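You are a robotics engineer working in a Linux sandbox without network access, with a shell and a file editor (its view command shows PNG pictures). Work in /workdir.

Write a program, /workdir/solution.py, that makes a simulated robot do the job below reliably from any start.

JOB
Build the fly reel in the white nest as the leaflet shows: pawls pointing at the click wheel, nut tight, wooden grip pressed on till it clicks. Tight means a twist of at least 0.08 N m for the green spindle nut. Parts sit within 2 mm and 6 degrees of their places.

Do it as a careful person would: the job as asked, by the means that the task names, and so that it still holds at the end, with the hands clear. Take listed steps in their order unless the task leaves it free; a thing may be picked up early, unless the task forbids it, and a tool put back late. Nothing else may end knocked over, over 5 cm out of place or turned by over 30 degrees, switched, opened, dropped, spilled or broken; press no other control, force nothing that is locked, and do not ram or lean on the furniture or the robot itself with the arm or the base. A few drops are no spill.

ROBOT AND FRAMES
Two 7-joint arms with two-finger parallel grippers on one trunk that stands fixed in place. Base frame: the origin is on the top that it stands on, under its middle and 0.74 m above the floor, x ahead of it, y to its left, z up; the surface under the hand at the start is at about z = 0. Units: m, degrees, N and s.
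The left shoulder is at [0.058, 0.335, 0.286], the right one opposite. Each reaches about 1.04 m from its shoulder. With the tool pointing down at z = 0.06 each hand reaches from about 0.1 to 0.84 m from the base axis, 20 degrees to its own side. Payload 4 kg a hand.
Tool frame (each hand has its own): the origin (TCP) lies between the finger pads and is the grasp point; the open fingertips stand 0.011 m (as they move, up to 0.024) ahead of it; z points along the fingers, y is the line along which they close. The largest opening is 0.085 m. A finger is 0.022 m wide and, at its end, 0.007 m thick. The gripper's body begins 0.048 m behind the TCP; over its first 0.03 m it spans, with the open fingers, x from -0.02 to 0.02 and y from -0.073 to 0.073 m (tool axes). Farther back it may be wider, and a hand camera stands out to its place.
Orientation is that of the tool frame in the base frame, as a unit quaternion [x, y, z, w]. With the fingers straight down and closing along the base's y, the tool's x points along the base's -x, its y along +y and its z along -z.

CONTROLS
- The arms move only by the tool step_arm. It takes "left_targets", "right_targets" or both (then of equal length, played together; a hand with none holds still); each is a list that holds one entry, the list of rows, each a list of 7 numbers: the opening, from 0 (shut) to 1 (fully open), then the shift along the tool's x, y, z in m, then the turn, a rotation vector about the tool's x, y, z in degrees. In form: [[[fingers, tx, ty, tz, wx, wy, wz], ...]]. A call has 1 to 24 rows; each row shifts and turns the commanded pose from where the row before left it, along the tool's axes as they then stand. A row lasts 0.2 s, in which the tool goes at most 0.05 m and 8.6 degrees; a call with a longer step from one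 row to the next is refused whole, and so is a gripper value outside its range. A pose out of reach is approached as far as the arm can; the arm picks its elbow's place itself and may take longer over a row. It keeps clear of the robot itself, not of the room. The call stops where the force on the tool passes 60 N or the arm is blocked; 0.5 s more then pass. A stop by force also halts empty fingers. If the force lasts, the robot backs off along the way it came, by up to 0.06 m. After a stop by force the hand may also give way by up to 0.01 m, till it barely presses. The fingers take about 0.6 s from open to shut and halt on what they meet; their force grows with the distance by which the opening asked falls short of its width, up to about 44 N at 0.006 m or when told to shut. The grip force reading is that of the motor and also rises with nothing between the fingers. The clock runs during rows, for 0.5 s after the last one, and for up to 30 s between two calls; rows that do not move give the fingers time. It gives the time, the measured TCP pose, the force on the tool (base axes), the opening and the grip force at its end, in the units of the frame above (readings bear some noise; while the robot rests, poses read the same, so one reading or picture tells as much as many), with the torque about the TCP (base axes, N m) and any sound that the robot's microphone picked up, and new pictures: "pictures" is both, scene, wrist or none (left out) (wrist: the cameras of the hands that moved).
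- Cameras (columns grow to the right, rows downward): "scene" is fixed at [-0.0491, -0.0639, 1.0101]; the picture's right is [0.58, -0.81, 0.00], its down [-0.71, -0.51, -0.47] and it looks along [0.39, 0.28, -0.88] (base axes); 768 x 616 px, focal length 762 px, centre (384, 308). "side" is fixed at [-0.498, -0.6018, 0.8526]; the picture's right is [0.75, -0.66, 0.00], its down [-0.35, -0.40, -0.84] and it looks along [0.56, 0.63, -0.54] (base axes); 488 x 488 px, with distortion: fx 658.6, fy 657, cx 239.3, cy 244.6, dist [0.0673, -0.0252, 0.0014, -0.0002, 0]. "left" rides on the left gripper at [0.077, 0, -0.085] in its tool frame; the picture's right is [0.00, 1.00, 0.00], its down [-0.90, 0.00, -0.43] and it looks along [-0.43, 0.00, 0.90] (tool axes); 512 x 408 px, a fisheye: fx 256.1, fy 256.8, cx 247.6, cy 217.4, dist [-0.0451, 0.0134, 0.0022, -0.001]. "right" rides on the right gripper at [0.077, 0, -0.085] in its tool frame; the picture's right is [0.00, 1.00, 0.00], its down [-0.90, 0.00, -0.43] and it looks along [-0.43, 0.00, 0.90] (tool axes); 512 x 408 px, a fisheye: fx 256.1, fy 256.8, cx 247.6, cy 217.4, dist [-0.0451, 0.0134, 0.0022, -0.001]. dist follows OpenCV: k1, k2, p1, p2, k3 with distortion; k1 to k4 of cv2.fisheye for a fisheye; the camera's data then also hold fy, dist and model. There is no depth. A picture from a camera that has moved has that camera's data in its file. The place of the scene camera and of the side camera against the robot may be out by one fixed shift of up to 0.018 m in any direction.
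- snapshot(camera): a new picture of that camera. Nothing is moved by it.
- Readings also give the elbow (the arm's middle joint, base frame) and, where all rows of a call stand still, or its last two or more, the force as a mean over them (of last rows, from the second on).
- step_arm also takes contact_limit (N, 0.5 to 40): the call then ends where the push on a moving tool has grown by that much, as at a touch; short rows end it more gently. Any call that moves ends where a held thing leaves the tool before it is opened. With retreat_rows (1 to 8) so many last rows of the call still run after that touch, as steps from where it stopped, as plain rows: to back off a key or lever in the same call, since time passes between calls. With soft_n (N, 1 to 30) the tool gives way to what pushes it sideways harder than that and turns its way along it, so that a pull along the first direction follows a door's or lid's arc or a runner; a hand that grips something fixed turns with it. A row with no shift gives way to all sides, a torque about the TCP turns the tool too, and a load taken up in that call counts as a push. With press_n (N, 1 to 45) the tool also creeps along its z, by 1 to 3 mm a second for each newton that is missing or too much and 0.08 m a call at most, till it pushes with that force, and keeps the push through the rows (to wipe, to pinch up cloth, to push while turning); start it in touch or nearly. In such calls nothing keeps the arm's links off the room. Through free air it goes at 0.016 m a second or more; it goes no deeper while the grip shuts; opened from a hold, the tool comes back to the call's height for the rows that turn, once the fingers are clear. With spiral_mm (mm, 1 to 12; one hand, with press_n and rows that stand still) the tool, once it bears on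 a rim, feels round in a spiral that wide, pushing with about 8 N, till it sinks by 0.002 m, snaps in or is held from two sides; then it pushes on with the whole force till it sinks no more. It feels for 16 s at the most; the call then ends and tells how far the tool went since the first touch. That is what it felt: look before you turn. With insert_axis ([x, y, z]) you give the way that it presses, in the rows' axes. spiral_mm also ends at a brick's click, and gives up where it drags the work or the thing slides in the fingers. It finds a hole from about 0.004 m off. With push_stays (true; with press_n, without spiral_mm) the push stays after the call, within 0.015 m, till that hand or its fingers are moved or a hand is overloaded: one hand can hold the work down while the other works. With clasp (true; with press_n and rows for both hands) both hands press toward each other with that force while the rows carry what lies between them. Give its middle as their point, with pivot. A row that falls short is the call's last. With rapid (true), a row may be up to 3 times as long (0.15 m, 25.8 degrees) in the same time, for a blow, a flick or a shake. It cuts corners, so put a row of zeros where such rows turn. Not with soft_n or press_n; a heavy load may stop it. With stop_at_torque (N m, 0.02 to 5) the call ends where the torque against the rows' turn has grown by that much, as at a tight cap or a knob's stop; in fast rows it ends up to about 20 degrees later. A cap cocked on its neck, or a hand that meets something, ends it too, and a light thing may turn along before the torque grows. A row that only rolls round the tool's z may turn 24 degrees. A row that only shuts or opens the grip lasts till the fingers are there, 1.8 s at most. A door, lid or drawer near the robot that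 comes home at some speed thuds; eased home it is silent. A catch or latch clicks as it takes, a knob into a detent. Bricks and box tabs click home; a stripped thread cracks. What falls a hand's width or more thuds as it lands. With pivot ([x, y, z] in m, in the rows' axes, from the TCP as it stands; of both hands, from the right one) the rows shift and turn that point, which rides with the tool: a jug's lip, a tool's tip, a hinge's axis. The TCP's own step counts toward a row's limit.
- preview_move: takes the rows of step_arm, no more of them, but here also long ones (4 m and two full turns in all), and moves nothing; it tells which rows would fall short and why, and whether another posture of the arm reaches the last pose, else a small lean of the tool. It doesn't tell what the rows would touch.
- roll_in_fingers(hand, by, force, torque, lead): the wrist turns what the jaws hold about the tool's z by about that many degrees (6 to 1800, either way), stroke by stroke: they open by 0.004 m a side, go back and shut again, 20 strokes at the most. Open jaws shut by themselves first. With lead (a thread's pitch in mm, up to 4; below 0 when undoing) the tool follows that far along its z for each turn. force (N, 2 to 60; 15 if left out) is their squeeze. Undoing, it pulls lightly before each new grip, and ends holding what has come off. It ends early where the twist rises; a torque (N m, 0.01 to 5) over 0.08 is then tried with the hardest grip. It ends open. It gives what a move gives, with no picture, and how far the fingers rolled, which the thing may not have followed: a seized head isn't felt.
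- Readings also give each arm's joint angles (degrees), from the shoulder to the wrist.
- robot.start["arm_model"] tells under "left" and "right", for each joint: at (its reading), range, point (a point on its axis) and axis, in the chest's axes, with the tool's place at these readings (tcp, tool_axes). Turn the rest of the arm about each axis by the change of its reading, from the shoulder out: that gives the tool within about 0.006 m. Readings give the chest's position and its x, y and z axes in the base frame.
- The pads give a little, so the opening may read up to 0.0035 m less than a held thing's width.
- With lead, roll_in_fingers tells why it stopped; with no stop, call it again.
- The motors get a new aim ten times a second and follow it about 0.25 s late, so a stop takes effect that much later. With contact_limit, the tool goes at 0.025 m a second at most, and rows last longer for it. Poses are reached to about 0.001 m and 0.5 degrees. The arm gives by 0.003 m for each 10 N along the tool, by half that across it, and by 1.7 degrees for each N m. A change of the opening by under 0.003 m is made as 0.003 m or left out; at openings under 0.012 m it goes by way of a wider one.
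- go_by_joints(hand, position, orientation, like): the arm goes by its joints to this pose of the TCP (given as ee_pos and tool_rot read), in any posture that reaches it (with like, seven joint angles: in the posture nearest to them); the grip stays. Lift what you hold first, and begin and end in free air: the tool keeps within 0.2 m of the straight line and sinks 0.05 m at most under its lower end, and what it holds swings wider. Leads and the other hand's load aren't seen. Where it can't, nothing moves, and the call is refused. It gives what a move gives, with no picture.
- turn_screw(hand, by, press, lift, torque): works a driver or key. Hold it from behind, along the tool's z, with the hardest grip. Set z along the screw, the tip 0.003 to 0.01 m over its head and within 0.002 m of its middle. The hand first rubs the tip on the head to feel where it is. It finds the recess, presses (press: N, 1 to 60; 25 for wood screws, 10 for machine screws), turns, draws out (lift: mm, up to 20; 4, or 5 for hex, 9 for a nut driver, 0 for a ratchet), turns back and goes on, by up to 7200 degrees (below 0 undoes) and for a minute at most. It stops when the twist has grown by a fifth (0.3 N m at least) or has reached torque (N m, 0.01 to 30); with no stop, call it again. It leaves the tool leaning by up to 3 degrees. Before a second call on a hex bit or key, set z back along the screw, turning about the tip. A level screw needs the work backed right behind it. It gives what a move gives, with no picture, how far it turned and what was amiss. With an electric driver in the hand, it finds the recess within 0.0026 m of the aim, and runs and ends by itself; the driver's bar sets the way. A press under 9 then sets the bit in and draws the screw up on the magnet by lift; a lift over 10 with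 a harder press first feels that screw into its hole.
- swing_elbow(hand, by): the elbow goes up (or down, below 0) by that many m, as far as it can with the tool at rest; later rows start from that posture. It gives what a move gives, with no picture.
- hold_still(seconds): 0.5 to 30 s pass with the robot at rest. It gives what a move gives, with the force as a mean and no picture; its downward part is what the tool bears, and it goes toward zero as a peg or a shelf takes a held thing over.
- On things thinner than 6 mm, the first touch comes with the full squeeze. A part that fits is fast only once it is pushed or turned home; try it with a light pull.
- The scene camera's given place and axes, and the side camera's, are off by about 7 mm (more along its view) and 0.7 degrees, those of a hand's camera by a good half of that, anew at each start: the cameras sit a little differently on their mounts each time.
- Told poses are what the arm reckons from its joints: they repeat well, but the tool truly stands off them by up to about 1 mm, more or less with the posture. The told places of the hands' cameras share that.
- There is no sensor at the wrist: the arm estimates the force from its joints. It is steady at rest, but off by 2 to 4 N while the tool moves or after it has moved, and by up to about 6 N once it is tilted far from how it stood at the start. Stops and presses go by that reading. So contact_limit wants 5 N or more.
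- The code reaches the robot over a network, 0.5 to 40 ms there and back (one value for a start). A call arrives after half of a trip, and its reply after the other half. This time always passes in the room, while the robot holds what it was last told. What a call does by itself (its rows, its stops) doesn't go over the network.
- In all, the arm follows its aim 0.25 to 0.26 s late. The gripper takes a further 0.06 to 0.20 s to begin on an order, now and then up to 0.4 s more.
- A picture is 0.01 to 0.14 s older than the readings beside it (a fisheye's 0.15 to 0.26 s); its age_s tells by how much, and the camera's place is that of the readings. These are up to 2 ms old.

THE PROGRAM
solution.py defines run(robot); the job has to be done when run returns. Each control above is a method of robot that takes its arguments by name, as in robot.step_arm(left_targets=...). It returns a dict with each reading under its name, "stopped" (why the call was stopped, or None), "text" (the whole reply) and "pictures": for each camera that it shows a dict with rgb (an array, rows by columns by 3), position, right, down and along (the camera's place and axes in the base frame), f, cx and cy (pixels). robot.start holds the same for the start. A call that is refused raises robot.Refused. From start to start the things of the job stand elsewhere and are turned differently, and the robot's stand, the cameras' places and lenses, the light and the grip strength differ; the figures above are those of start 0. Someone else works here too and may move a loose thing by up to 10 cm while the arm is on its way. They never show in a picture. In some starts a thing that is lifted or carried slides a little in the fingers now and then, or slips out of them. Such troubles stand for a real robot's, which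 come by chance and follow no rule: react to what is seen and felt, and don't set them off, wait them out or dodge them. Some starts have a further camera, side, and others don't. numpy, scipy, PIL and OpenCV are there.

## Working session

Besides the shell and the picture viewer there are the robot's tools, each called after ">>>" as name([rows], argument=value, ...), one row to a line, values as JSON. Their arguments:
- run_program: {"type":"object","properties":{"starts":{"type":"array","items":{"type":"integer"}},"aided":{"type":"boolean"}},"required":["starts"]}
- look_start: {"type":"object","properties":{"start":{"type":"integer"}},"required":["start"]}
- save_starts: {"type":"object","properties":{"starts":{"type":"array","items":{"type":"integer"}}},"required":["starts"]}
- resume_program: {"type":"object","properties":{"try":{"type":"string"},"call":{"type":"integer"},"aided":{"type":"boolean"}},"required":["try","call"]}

Start 0 reads:
time_s: 0.0
left_ee_pos: [0.4413, 0.6094, 0.264]
left_tool_rot: [0.0, 1.0, 0.0, 0.0]
left_wrist_force: [0.0, 0.0, 0.0]
left_moment: [0.0, 0.0, 0.0]
left_grip_width: 0.0853
left_grip_force: 0.1
left_joint angles: [-24.9, 24.5, 17.3, 83.9, -7.5, 72.7, -137.0]
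left_elbow: [0.2171, 0.4099, 0.6681]
right_ee_pos: [0.3748, 0.0299, 0.2943]
right_tool_rot: [0.0, 1.0, -0.001, 0.0]
right_wrist_force: [0.0, 0.0, 0.0]
right_moment: [0.0, 0.0, 0.0]
right_grip_width: 0.0853
right_grip_force: 0.1
right_joint angles: [48.6, 24.0, -0.1, 78.2, 0.1, 77.9, 131.3]
right_elbow: [0.177, -0.205, 0.6701]
chest position: [0.0, 0.0, 0.2858]
chest axes: [[1.0, 0.0001, 0.0], [-0.0001, 1.0, 0.0], [0.0, 0.0, 1.0]]
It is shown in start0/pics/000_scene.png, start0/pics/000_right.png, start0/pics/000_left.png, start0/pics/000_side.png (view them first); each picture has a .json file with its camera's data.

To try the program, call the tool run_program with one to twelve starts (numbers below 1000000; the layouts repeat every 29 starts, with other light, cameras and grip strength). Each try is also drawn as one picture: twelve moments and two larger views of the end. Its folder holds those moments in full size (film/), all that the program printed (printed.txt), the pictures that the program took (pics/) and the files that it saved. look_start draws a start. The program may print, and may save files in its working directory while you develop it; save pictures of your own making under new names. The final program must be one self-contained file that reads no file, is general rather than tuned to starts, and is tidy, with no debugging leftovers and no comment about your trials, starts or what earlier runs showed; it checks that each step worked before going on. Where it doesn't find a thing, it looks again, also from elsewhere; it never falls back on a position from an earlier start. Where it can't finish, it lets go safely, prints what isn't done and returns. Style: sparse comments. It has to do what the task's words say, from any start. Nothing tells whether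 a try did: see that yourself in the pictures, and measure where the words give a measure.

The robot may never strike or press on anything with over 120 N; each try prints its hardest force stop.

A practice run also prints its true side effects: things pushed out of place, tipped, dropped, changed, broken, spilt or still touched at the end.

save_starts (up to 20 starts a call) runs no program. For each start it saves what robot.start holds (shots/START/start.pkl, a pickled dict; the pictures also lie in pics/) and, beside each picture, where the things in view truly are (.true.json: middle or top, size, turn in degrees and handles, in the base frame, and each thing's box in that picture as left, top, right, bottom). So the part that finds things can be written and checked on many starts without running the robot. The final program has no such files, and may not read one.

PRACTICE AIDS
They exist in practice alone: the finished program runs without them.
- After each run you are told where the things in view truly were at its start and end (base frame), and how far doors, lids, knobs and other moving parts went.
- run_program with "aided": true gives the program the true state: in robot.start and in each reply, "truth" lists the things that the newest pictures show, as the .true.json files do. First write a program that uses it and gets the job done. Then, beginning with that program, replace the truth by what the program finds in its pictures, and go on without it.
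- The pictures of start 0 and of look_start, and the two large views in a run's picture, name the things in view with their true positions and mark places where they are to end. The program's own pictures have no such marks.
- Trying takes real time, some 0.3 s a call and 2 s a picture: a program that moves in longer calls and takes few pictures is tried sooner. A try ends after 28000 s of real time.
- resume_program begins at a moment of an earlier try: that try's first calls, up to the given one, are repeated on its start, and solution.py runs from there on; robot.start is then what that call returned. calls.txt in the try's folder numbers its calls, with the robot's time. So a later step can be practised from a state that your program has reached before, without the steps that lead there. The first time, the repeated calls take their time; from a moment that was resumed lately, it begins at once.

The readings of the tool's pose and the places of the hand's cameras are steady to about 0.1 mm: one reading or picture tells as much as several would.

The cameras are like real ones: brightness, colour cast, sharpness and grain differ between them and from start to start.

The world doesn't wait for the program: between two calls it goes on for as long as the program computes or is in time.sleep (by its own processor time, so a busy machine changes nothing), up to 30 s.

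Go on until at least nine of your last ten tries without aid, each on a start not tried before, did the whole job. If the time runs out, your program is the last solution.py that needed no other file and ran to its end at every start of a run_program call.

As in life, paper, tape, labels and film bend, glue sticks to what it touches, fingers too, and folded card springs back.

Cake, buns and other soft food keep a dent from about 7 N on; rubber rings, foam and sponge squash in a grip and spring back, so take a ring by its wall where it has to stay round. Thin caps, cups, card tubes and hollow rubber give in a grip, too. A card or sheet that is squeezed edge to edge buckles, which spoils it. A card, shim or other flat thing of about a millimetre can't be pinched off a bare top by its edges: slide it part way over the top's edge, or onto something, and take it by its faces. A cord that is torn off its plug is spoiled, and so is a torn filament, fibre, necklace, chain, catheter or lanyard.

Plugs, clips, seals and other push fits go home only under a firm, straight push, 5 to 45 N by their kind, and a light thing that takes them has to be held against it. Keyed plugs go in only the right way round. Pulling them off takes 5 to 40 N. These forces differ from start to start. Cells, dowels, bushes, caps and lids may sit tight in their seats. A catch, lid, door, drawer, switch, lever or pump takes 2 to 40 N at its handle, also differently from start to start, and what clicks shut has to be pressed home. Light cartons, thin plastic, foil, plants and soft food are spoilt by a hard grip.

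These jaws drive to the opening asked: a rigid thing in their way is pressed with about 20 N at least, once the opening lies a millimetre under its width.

```bash
cd /workdir; ls -laR . | head -50; cat start0/pics/*.json; nproc; free -g; python3 -c "import cv2, scipy, numpy; print(cv2.__version__, scipy.__version__, numpy.__version__)"; pip list 2>/dev/null
```

```text
.:
total 16
drwxr-xr-x  4 agent agent 4096 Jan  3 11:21 .
drwxr-xr-x 22 root  root  4096 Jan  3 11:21 ..
drwxr-xr-x  2 agent agent 4096 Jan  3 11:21 pics
drwxr-xr-x  3 agent agent 4096 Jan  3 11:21 start0

./pics:
total 8
drwxr-xr-x 2 agent agent 4096 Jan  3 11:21 .
drwxr-xr-x 4 agent agent 4096 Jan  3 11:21 ..

./start0:
total 12
drwxr-xr-x 3 agent agent 4096 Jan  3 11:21 .
drwxr-xr-x 4 agent agent 4096 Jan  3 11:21 ..
drwxr-xr-x 2 agent agent 4096 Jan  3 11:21 pics

./start0/pics:
total 1688
drwxr-xr-x 2 agent agent   4096 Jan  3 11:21 .
drwxr-xr-x 3 agent agent   4096 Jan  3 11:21 ..
-rw-r--r-- 1 agent agent    271 Jan  1  1970 000_left.json
-rw-r--r-- 1 agent agent 281535 Jan  1  1970 000_left.png
-rw-r--r-- 1 agent agent    271 Jan  1  1970 000_right.json
-rw-r--r-- 1 agent agent 343459 Jan  1  1970 000_right.png
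-rw-r--r-- 1 agent agent    197 Jan  1  1970 000_scene.json
-rw-r--r-- 1 agent agent 734557 Jan  1  1970 000_scene.png
-rw-r--r-- 1 agent agent    278 Jan  1  1970 000_side.json
-rw-r--r-- 1 agent agent 337659 Jan  1  1970 000_side.png
{"position": [0.3639, 0.6106, 0.3477], "right": [-0.0025, 1.0, 0.0002], "down": [0.9034, 0.0022, 0.4287], "along": [0.4287, 0.0012, -0.9034], "f": 256.1, "cx": 247.6, "cy": 217.4, "fy": 256.8, "dist": [-0.0451, 0.0134, 0.0022, -0.001], "model": "fisheye", "age_s": 0.208}{"position": [0.2979, 0.0312, 0.3795], "right": [-0.003, 1.0, -0.0011], "down": [0.9036, 0.0031, 0.4285], "along": [0.4285, 0.0003, -0.9036], "f": 256.1, "cx": 247.6, "cy": 217.4, "fy": 256.8, "dist": [-0.0451, 0.0134, 0.0022, -0.001], "model": "fisheye", "age_s": 0.246}{"position": [-0.0491, -0.0639, 1.0101], "right": [0.5847, -0.8112, 0.0], "down": [-0.7139, -0.5146, -0.475], "along": [0.3853, 0.2777, -0.88], "f": 762.3, "cx": 384.0, "cy": 308.0, "age_s": 0.055}{"position": [-0.498, -0.6018, 0.8526], "right": [0.7525, -0.6586, 0.0], "down": [-0.3539, -0.4043, -0.8434], "along": [0.5554, 0.6346, -0.5373], "f": 658.6, "cx": 239.3, "cy": 244.6, "fy": 657.0, "dist": [0.0673, -0.0252, 0.0014, -0.0002, 0], "model": "radial", "age_s": 0.033}2
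               total        used        free      shared  buff/cache   available
Mem:               3           0           3           0           0           3
Swap:              0           0           0
4.12.0 1.16.1 2.3.5
```

View /workdir/start0/pics/000_scene.png

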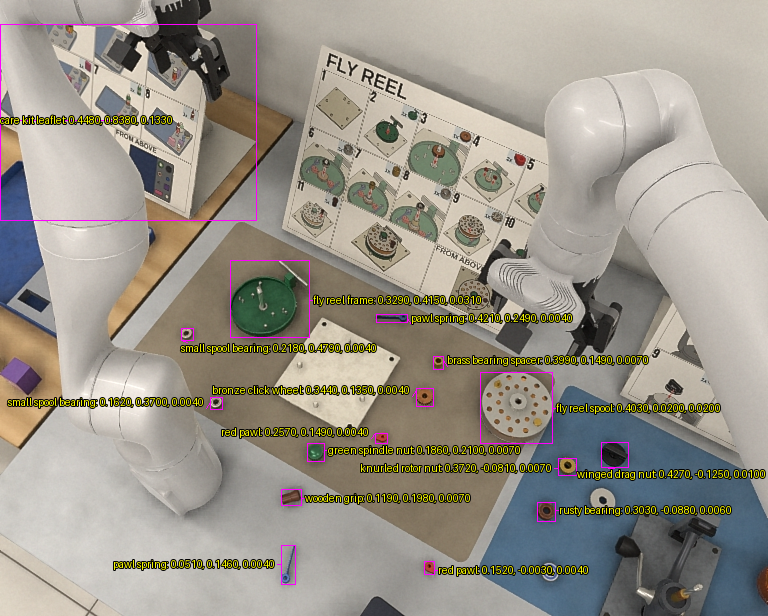

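View /workdir/start0/pics/000_right.png

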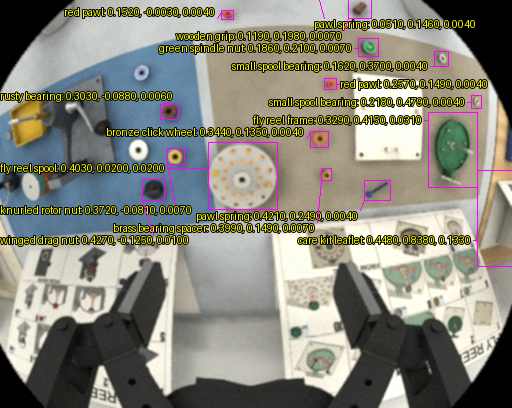

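View /workdir/start0/pics/000_left.png

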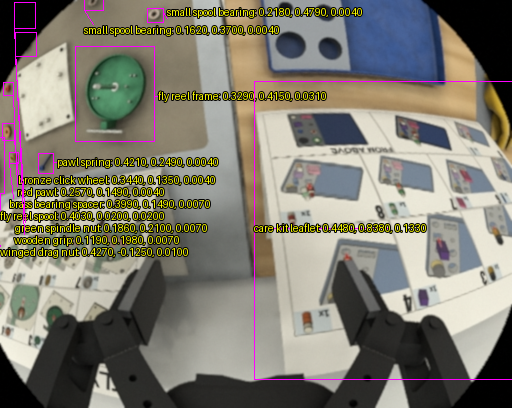

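View /workdir/start0/pics/000_side.png

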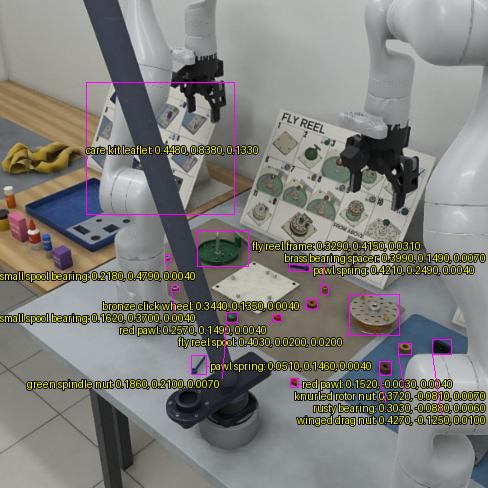

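>>> save_starts(starts=[0,1,2,3,4,5,6,7,8,9,10,11,12,13,14,15,16,17,18,19])

```text
shots/0: start.pkl, pics/000_scene.true.json, pics/000_right.true.json, pics/000_left.true.json, pics/000_side.true.json
shots/1: start.pkl, pics/000_scene.true.json, pics/000_right.true.json, pics/000_left.true.json, pics/000_side.true.json
shots/2: start.pkl, pics/000_scene.true.json, pics/000_right.true.json, pics/000_left.true.json, pics/000_side.true.json
shots/3: start.pkl, pics/000_scene.true.json, pics/000_right.true.json, pics/000_left.true.json, pics/000_side.true.json
shots/4: start.pkl, pics/000_scene.true.json, pics/000_right.true.json, pics/000_left.true.json, pics/000_side.true.json
shots/5: start.pkl, pics/000_scene.true.json, pics/000_right.true.json, pics/000_left.true.json, pics/000_side.true.json
shots/6: start.pkl, pics/000_scene.true.json, pics/000_right.true.json, pics/000_left.true.json, pics/000_side.true.json
shots/7: start.pkl, pics/000_scene.true.json, pics/000_right.true.json, pics/000_left.true.json, pics/000_side.true.json
shots/8: start.pkl, pics/000_scene.true.json, pics/000_right.true.json, pics/000_left.true.json, pics/000_side.true.json
shots/9: start.pkl, pics/000_scene.true.json, pics/000_right.true.json, pics/000_left.true.json, pics/000_side.true.json
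shots/10: start.pkl, pics/000_scene.true.json, pics/000_right.true.json, pics/000_left.true.json, pics/000_side.true.json
shots/11: start.pkl, pics/000_scene.true.json, pics/000_right.true.json, pics/000_left.true.json, pics/000_side.true.json
shots/12: start.pkl, pics/000_scene.true.json, pics/000_right.true.json, pics/000_left.true.json, pics/000_side.true.json
shots/13: start.pkl, pics/000_scene.true.json, pics/000_right.true.json, pics/000_left.true.json, pics/000_side.true.json
shots/14: start.pkl, pics/000_scene.true.json, pics/000_right.true.json, pics/000_left.true.json, pics/000_side.true.json
shots/15: start.pkl, pics/000_scene.true.json, pics/000_right.true.json, pics/000_left.true.json, pics/000_side.true.json
shots/16: start.pkl, pics/000_scene.true.json, pics/000_right.true.json, pics/000_left.true.json, pics/000_side.true.json
shots/17: start.pkl, pics/000_scene.true.json, pics/000_right.true.json, pics/000_left.true.json, pics/000_side.true.json
shots/18: start.pkl, pics/000_scene.true.json, pics/000_right.true.json, pics/000_left.true.json, pics/000_side.true.json
shots/19: start.pkl, pics/000_scene.true.json, pics/000_right.true.json, pics/000_left.true.json, pics/000_side.true.json
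```

>>> save_starts(starts=[20,21,22,23,24,25,26,27,28])

```text
shots/20: start.pkl, pics/000_scene.true.json, pics/000_right.true.json, pics/000_left.true.json, pics/000_side.true.json
shots/21: start.pkl, pics/000_scene.true.json, pics/000_right.true.json, pics/000_left.true.json, pics/000_side.true.json
shots/22: start.pkl, pics/000_scene.true.json, pics/000_right.true.json, pics/000_left.true.json, pics/000_side.true.json
shots/23: start.pkl, pics/000_scene.true.json, pics/000_right.true.json, pics/000_left.true.json, pics/000_side.true.json
shots/24: start.pkl, pics/000_scene.true.json, pics/000_right.true.json, pics/000_left.true.json, pics/000_side.true.json
shots/25: start.pkl, pics/000_scene.true.json, pics/000_right.true.json, pics/000_left.true.json, pics/000_side.true.json
shots/26: start.pkl, pics/000_scene.true.json, pics/000_right.true.json, pics/000_left.true.json, pics/000_side.true.json
shots/27: start.pkl, pics/000_scene.true.json, pics/000_right.true.json, pics/000_left.true.json, pics/000_side.true.json
shots/28: start.pkl, pics/000_scene.true.json, pics/000_right.true.json, pics/000_left.true.json, pics/000_side.true.json
```

```bash
cd /workdir; ls -R shots/0 shots/1; cat shots/0/pics/000_scene.true.json; echo; python3 -c "
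import pickle
d=pickle.load(open('shots/0/start.pkl','rb'))
for k,v in d.items():
    if k=='pictures':
        for c,p in v.items(): print(c,{a:(b if a!='rgb' else b.shape) for a,b in p.items()})
    else: print(k,repr(v))
"
```

```text
shots/0:
pics
start.pkl

shots/0/pics:
000_left.json
000_left.png
000_left.true.json
000_right.json
000_right.png
000_right.true.json
000_scene.json
000_scene.png
000_scene.true.json
000_side.json
000_side.png
000_side.true.json

shots/1:
pics
start.pkl

shots/1/pics:
000_left.json
000_left.png
000_left.true.json
000_right.json
000_right.png
000_right.true.json
000_scene.json
000_scene.png
000_scene.true.json
000_side.json
000_side.png
000_side.true.json
{"time_s": 0.0, "things": [{"name": "fly reel frame", "centre": [0.329, 0.415, 0.031], "size": [0.1, 0.116, 0.061], "yaw": -99.0, "tilt": 0, "foot_top_z": [0.0, 0.061], "box": [230, 260, 309, 337]}, {"name": "bronze click wheel", "centre": [0.344, 0.135, 0.004], "size": [0.022, 0.022, 0.007], "yaw": 94.0, "tilt": 0, "foot_top_z": [0.0, 0.007], "box": [416, 388, 433, 406]}, {"name": "red pawl", "centre": [0.257, 0.149, 0.004], "size": [0.016, 0.012, 0.008], "yaw": -44.0, "tilt": 0, "foot_top_z": [0.0, 0.008], "box": [375, 433, 387, 443]}, {"name": "pawl spring", "centre": [0.421, 0.249, 0.004], "size": [0.011, 0.048, 0.008], "yaw": 34.0, "tilt": 0, "foot_top_z": [0.0, 0.008], "box": [376, 314, 407, 322]}, {"name": "small spool bearing", "centre": [0.218, 0.479, 0.004], "size": [0.016, 0.016, 0.008], "yaw": 149.0, "tilt": 0, "foot_top_z": [0.0, 0.008], "box": [181, 328, 193, 340]}, {"name": "red pawl", "centre": [0.152, -0.003, 0.004], "size": [0.016, 0.012, 0.008], "yaw": 71.0, "tilt": 0, "foot_top_z": [0.0, 0.008], "box": [424, 561, 434, 574]}, {"name": "pawl spring", "centre": [0.051,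 0.146, 0.004], "size": [0.011, 0.048, 0.008], "yaw": -67.0, "tilt": 0, "foot_top_z": [0.0, 0.008], "box": [281, 545, 295, 584]}, {"name": "small spool bearing", "centre": [0.162, 0.37, 0.004], "size": [0.016, 0.016, 0.008], "yaw": -4.0, "tilt": 0, "foot_top_z": [0.0, 0.008], "box": [210, 397, 222, 409]}, {"name": "brass bearing spacer", "centre": [0.399, 0.149, 0.007], "size": [0.014, 0.014, 0.014], "yaw": -148.0, "tilt": 0, "foot_top_z": [0.0, 0.014], "box": [433, 356, 443, 369]}, {"name": "fly reel spool", "centre": [0.403, 0.02, 0.02], "size": [0.098, 0.098, 0.04], "yaw": 77.0, "tilt": 0, "foot_top_z": [0.0, 0.04], "box": [480, 372, 552, 443]}, {"name": "green spindle nut", "centre": [0.186, 0.21, 0.007], "size": [0.022, 0.022, 0.015], "yaw": -108.0, "tilt": 0, "foot_top_z": [0.0, 0.015], "box": [307, 443, 324, 461]}, {"name": "wooden grip", "centre": [0.119, 0.198, 0.007], "size": [0.015, 0.015, 0.025], "yaw": 143.0, "tilt": 86, "foot_top_z": [-0.001, 0.016], "box": [281, 489, 301, 505]}, {"name": "care kit leaflet", "centre": [0.448, 0.838, 0.133], "size": [0.42, 0.193, 0.265], "yaw": -84.0, "tilt": 0, "foot_top_z": [0.0, 0.265], "box": [0, 24, 256, 220]}, {"name": "knurled rotor nut", "centre": [0.372, -0.081, 0.007], "size": [0.021, 0.021, 0.013], "yaw": -84.0, "tilt": 0, "foot_top_z": [0.0, 0.013], "box": [558, 458, 576, 475]}, {"name": "rusty bearing", "centre": [0.303, -0.088, 0.006], "size": [0.022, 0.022, 0.011], "yaw": -84.0, "tilt": 0, "foot_top_z": [0.0, 0.011], "box": [537, 502, 555, 521]}, {"name": "winged drag nut", "centre": [0.427, -0.125, 0.01], "size": [0.034, 0.034, 0.019], "yaw": -84.0, "tilt": 0, "foot_top_z": [0.0, 0.019], "box": [601, 442, 628, 467]}]}
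stopped None
text 'time_s: 0.0\nleft_ee_pos: [0.4413, 0.6094, 0.264]\nleft_tool_rot: [0.0, 1.0, 0.0, 0.0]\nleft_wrist_force: [0.0, 0.0, 0.0]\nleft_moment: [0.0, 0.0, 0.0]\nleft_grip_width: 0.0853\nleft_grip_force: 0.1\nleft_joint angles: [-24.9, 24.5, 17.3, 83.9, -7.5, 72.7, -137.0]\nleft_elbow: [0.2171, 0.4099, 0.6681]\nright_ee_pos: [0.3748, 0.0299, 0.2943]\nright_tool_rot: [0.0, 1.0, -0.001, 0.0]\nright_wrist_force: [0.0, 0.0, 0.0]\nright_moment: [0.0, 0.0, 0.0]\nright_grip_width: 0.0853\nright_grip_force: 0.1\nright_joint angles: [48.6, 24.0, -0.1, 78.2, 0.1, 77.9, 131.3]\nright_elbow: [0.177, -0.205, 0.6701]\nchest position: [0.0, 0.0, 0.2858]\nchest axes: [[1.0, 0.0001, 0.0], [-0.0001, 1.0, 0.0], [0.0, 0.0, 1.0]]'
time_s 0.0
left_ee_pos [0.4413, 0.6094, 0.264]
left_tool_rot [0.0, 1.0, 0.0, 0.0]
left_wrist_force [0.0, 0.0, 0.0]
left_moment [0.0, 0.0, 0.0]
left_grip_width 0.0853
left_grip_force 0.1
left_joint angles [-24.9, 24.5, 17.3, 83.9, -7.5, 72.7, -137.0]
left_elbow [0.2171, 0.4099, 0.6681]
right_ee_pos [0.3748, 0.0299, 0.2943]
right_tool_rot [0.0, 1.0, -0.001, 0.0]
right_wrist_force [0.0, 0.0, 0.0]
right_moment [0.0, 0.0, 0.0]
right_grip_width 0.0853
right_grip_force 0.1
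right_joint angles [48.6, 24.0, -0.1, 78.2, 0.1, 77.9, 131.3]
right_elbow [0.177, -0.205, 0.6701]
chest position [0.0, 0.0, 0.2858]
chest axes [[1.0, 0.0001, 0.0], [-0.0001, 1.0, 0.0], [0.0, 0.0, 1.0]]
scene {'position': array([-0.0491, -0.0639,  1.0101]), 'right': array([ 0.5847, -0.8112,  0.    ]), 'down': array([-0.7139, -0.5146, -0.475 ]), 'along': array([ 0.3853,  0.2777, -0.88  ]), 'f': 762.3, 'cx': 384.0, 'cy': 308.0, 'age_s': 0.055, 'rgb': (616, 768, 3)}
right {'position': array([0.2979, 0.0312, 0.3795]), 'right': array([-0.003 ,  1.    , -0.0011]), 'down': array([0.9036, 0.0031, 0.4285]), 'along': array([ 4.285e-01,  3.000e-04, -9.036e-01]), 'f': 256.1, 'cx': 247.6, 'cy': 217.4, 'fy': 256.8, 'dist': array([-0.0451,  0.0134,  0.0022, -0.001 ]), 'model': 'fisheye', 'age_s': 0.246, 'rgb': (408, 512, 3)}
left {'position': array([0.3639, 0.6106, 0.3477]), 'right': array([-2.5e-03,  1.0e+00,  2.0e-04]), 'down': array([0.9034, 0.0022, 0.4287]), 'along': array([ 0.4287,  0.0012, -0.9034]), 'f': 256.1, 'cx': 247.6, 'cy': 217.4, 'fy': 256.8, 'dist': array([-0.0451,  0.0134,  0.0022, -0.001 ]), 'model': 'fisheye', 'age_s': 0.208, 'rgb': (408, 512, 3)}
side {'position': array([-0.498 , -0.6018,  0.8526]), 'right': array([ 0.7525, -0.6586,  0.    ]), 'down': array([-0.3539, -0.4043, -0.8434]), 'along': array([ 0.5554,  0.6346, -0.5373]), 'f': 658.6, 'cx': 239.3, 'cy': 244.6, 'fy': 657.0, 'dist': array([ 0.0673, -0.0252,  0.0014, -0.0002,  0.    ]), 'model': 'radial', 'age_s': 0.033, 'rgb': (488, 488, 3)}
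arm_model {'left': {'at': [-24.95, 24.52, 17.32, 83.91, -7.46, 72.7, -136.97], 'range': [[-175.0, 175.0], [-126.0, 126.0], [-175.0, 175.0], [2.0, 145.0], [-175.0, 175.0], [-117.0, 117.0], [-175.0, 175.0]], 'point': [[0.06, 0.33, -0.1283], [0.0577, 0.3349, 0.0], [0.1342, 0.3775, 0.1914], [0.2175, 0.4095, 0.3821], [0.3672, 0.5405, 0.3192], [0.4412, 0.6093, 0.2877], [0.4414, 0.6092, 0.1203]], 'axis': [[0.0, 0.0, -1.0], [-0.4218, 0.9067, 0.0], [0.3763, 0.1751, 0.9098], [-0.6483, 0.7513, 0.1236], [0.6981, 0.6513, -0.2975], [-0.6822, 0.7311, -0.0003], [0.0001, -0.0003, -1.0]], 'slides': [False, False, False, False, False, False, False], 'tcp': [0.4414, 0.6091, -0.0218], 'tool_axes': [[-1.0, 0.0001, -0.0001], [0.0001, 1.0, -0.0003], [0.0001, -0.0003, -1.0]]}, 'right': {'at': [48.62, 24.02, -0.11, 78.16, 0.09, 77.89, 131.25], 'range': [[-175.0, 175.0], [-126.0, 126.0], [-175.0, 175.0], [2.0, 145.0], [-175.0, 175.0], [-117.0, 117.0], [-175.0, 175.0]], 'point': [[0.06, -0.33, -0.1283], [0.064, -0.3336, 0.0], [0.1254, -0.2735, 0.1922], [0.1772, -0.2051, 0.3844], [0.3068, -0.0477, 0.3404], [0.375, 0.0302, 0.3181], [0.3748, 0.0301, 0.1506]], 'axis': [[0.0, 0.0, 1.0], [-0.7503, 0.6611, 0.0], [-0.2691, -0.3054, -0.9134], [-0.7515, 0.6598, 0.0008], [-0.6448, -0.7347, 0.2109], [-0.7517, 0.6595, -0.0008], [0.0002, 0.0014, 1.0]], 'slides': [False, False, False, False, False, False, False], 'tcp': [0.3748, 0.0299, 0.0086], 'tool_axes': [[-1.0, 0.0001, 0.0002], [0.0001, 1.0, -0.0014], [-0.0002, -0.0014, -1.0]]}}
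```

```bash
cd /workdir; mkdir -p v; python3 -c "
import pickle, numpy as np, cv2
from PIL import Image
for g in range(0,29,6):
    ims=[]
    for s in range(g,min(g+6,29)):
        d=pickle.load(open(f'shots/{s}/start.pkl','rb'))
        im=d['pictures']['scene']['rgb'].copy()
        im=cv2.resize(im,(768,616))
        cv2.putText(im,str(s),(10,30),0,1,(255,0,0),2)
        ims.append(im)
    while len(ims)<6: ims.append(np.zeros_like(ims[0]))
    Image.fromarray(np.vstack([np.hstack(ims[:3]),np.hstack(ims[3:])])).save(f'v/m{g}.png')
for s in range(29):
    d=pickle.load(open(f'shots/{s}/start.pkl','rb'))
    print(s,list(d['pictures']),d['left_ee_pos'],d['right_ee_pos'],d['pictures']['scene']['position'],d['pictures']['scene']['rgb'].shape,d['pictures']['left']['rgb'].shape,d['pictures']['left']['f'],d['pictures']['right']['f'],d['chest position'])
"
```

```text
0 ['scene', 'right', 'left', 'side'] [0.4413, 0.6094, 0.264] [0.3748, 0.0299, 0.2943] [-0.0491 -0.0639  1.0101] (616, 768, 3) (408, 512, 3) 256.1 256.1 [0.0, 0.0, 0.2858]
1 ['scene', 'right', 'left', 'side'] [0.4486, 0.4379, 0.2779] [0.3763, 0.0027, 0.3161] [ 0.0158 -0.0045  0.979 ] (616, 768, 3) (408, 512, 3) 256.1 256.1 [0.0, -0.0001, 0.2856]
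2 ['scene', 'right', 'left', 'side'] [0.5304, 0.4663, 0.2562] [0.3754, 0.024, 0.2398] [-0.2918 -0.1939  0.8061] (616, 768, 3) (408, 512, 3) 256.1 256.1 [0.0001, 0.0001, 0.2858]
3 ['scene', 'right', 'left', 'side'] [0.4737, 0.5101, 0.3072] [0.3759, 0.0139, 0.2509] [0.4253 0.0965 0.9221] (616, 768, 3) (408, 512, 3) 256.1 256.1 [0.0, -0.0, 0.2858]
4 ['scene', 'right', 'left', 'side'] [0.5038, 0.2028, 0.2427] [0.441, -0.1305, 0.2524] [0.0971 0.3222 0.9112] (616, 768, 3) (408, 512, 3) 256.1 256.1 [0.0002, 0.0, 0.2857]
5 ['scene', 'right', 'left', 'side'] [0.4266, 0.6203, 0.2787] [0.3761, 0.0021, 0.3381] [-0.1211  0.0089  1.0397] (616, 768, 3) (408, 512, 3) 256.1 256.1 [-0.0001, 0.0, 0.2859]
6 ['scene', 'right', 'left', 'side'] [0.5184, 0.3577, 0.2542] [0.4488, -0.1006, 0.3099] [ 0.0943 -0.1907  0.9728] (616, 768, 3) (408, 512, 3) 256.1 256.1 [0.0, -0.0001, 0.2858]
7 ['scene', 'right', 'left', 'side'] [0.4438, 0.4427, 0.3118] [0.3764, 0.0004, 0.2442] [-0.0802  0.1298  0.9403] (616, 768, 3) (408, 512, 3) 256.1 256.1 [-0.0002, -0.0001, 0.2858]
8 ['scene', 'right', 'left', 'side'] [0.4342, 0.1503, 0.3393] [0.4251, -0.1742, 0.2701] [-0.0602  0.1454  0.9136] (616, 768, 3) (408, 512, 3) 256.1 256.1 [0.0003, -0.0, 0.2859]
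9 ['scene', 'right', 'left', 'side'] [0.4097, 0.2092, 0.3471] [0.4299, -0.1627, 0.2781] [0.1136 0.1166 0.9107] (616, 768, 3) (408, 512, 3) 256.1 256.1 [-0.0001, 0.0002, 0.2857]
10 ['scene', 'right', 'left', 'side'] [0.449, 0.4377, 0.327] [0.3754, 0.004, 0.3446] [-0.0648 -0.014   0.973 ] (616, 768, 3) (408, 512, 3) 256.1 256.1 [0.0, -0.0001, 0.2858]
11 ['scene', 'right', 'left', 'side'] [0.4959, 0.4697, 0.3047] [0.3754, -0.0247, 0.2634] [-0.0455  0.1172  0.9661] (616, 768, 3) (408, 512, 3) 256.1 256.1 [-0.0, -0.0, 0.2857]
12 ['scene', 'right', 'left', 'side'] [0.441, 0.3176, 0.2999] [0.5375, -0.0815, 0.2868] [0.5033 0.0865 0.9344] (616, 768, 3) (408, 512, 3) 256.1 256.1 [0.0001, 0.0002, 0.2858]
13 ['scene', 'right', 'left', 'side'] [0.4835, 0.249, 0.2888] [0.4492, -0.098, 0.2454] [0.0776 0.0883 0.9366] (616, 768, 3) (408, 512, 3) 256.1 256.1 [0.0001, -0.0001, 0.2858]
14 ['scene', 'right', 'left', 'side'] [0.5515, 0.3281, 0.2383] [0.5366, -0.0866, 0.2911] [ 0.1542 -0.694   0.3215] (616, 768, 3) (408, 512, 3) 256.1 256.1 [0.0, -0.0001, 0.2858]
15 ['scene', 'right', 'left', 'side'] [0.459, 0.4685, 0.2436] [0.3738, 0.0407, 0.3393] [0.0763 0.1522 0.9988] (616, 768, 3) (408, 512, 3) 256.1 256.1 [-0.0001, -0.0002, 0.2856]
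16 ['scene', 'right', 'left', 'side'] [0.4779, 0.4055, 0.26] [0.4583, -0.0361, 0.2392] [-0.0646  0.0705  0.9727] (616, 768, 3) (408, 512, 3) 256.1 256.1 [-0.0002, 0.0001, 0.2857]
17 ['scene', 'right', 'left', 'side'] [0.4498, 0.3049, 0.2731] [0.4529, -0.0787, 0.3399] [0.1282 0.2334 0.9418] (616, 768, 3) (408, 512, 3) 256.1 256.1 [-0.0, -0.0001, 0.2859]
18 ['scene', 'right', 'left', 'side'] [0.4672, 0.4181, 0.3091] [0.3673, -0.0825, 0.3308] [0.3141 0.9446 0.3606] (616, 768, 3) (408, 512, 3) 256.1 256.1 [-0.0001, 0.0, 0.2859]
19 ['scene', 'right', 'left', 'side'] [0.4218, 0.5228, 0.3365] [0.3756, 0.0082, 0.3312] [-0.0446  0.1339  0.9498] (616, 768, 3) (408, 512, 3) 256.1 256.1 [0.0, 0.0001, 0.286]
20 ['scene', 'right', 'left', 'side'] [0.4198, 0.454, 0.3455] [0.3757, 0.0078, 0.2922] [0.5974 0.8675 0.3653] (616, 768, 3) (408, 512, 3) 256.1 256.1 [0.0001, 0.0002, 0.2857]
21 ['scene', 'right', 'left', 'side'] [0.5022, 0.4855, 0.3214] [0.3743, 0.0391, 0.328] [ 0.1022 -0.0253  0.9648] (616, 768, 3) (408, 512, 3) 256.1 256.1 [-0.0001, -0.0, 0.2859]
22 ['scene', 'right', 'left', 'side'] [0.4283, 0.3348, 0.337] [0.4561, -0.0585, 0.2438] [-0.2635 -0.3876  0.6459] (616, 768, 3) (408, 512, 3) 256.1 256.1 [0.0, 0.0002, 0.2857]
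23 ['scene', 'right', 'left', 'side'] [0.4961, 0.3835, 0.2542] [0.4522, -0.0826, 0.2942] [-0.0286 -0.0221  0.9858] (616, 768, 3) (408, 512, 3) 256.1 256.1 [-0.0, -0.0, 0.2858]
24 ['scene', 'right', 'left', 'side'] [0.3889, 0.2453, 0.3352] [0.3638, -0.0962, 0.3434] [-0.2669 -0.3785  0.6344] (616, 768, 3) (408, 512, 3) 256.1 256.1 [0.0002, 0.0001, 0.2859]
25 ['scene', 'right', 'left', 'side'] [0.485, 0.5084, 0.302] [0.374, 0.0406, 0.2508] [-0.001  -0.2591  0.7615] (616, 768, 3) (408, 512, 3) 256.1 256.1 [-0.0, -0.0001, 0.2857]
26 ['scene', 'right', 'left', 'side'] [0.3795, 0.2593, 0.3205] [0.3691, -0.0735, 0.3218] [0.4097 0.7612 0.5819] (616, 768, 3) (408, 512, 3) 256.1 256.1 [-0.0002, 0.0001, 0.2857]
27 ['scene', 'right', 'left', 'side'] [0.5438, 0.4122, 0.2859] [0.453, -0.0791, 0.2872] [-0.0354  0.1084  1.0134] (616, 768, 3) (408, 512, 3) 256.1 256.1 [0.0001, 0.0001, 0.2857]
28 ['scene', 'right', 'left', 'side'] [0.4269, 0.3372, 0.3473] [0.3729, -0.0525, 0.3165] [-0.0486 -0.0265  1.0101] (616, 768, 3) (408, 512, 3) 256.1 256.1 [0.0001, 0.0001, 0.286]
```

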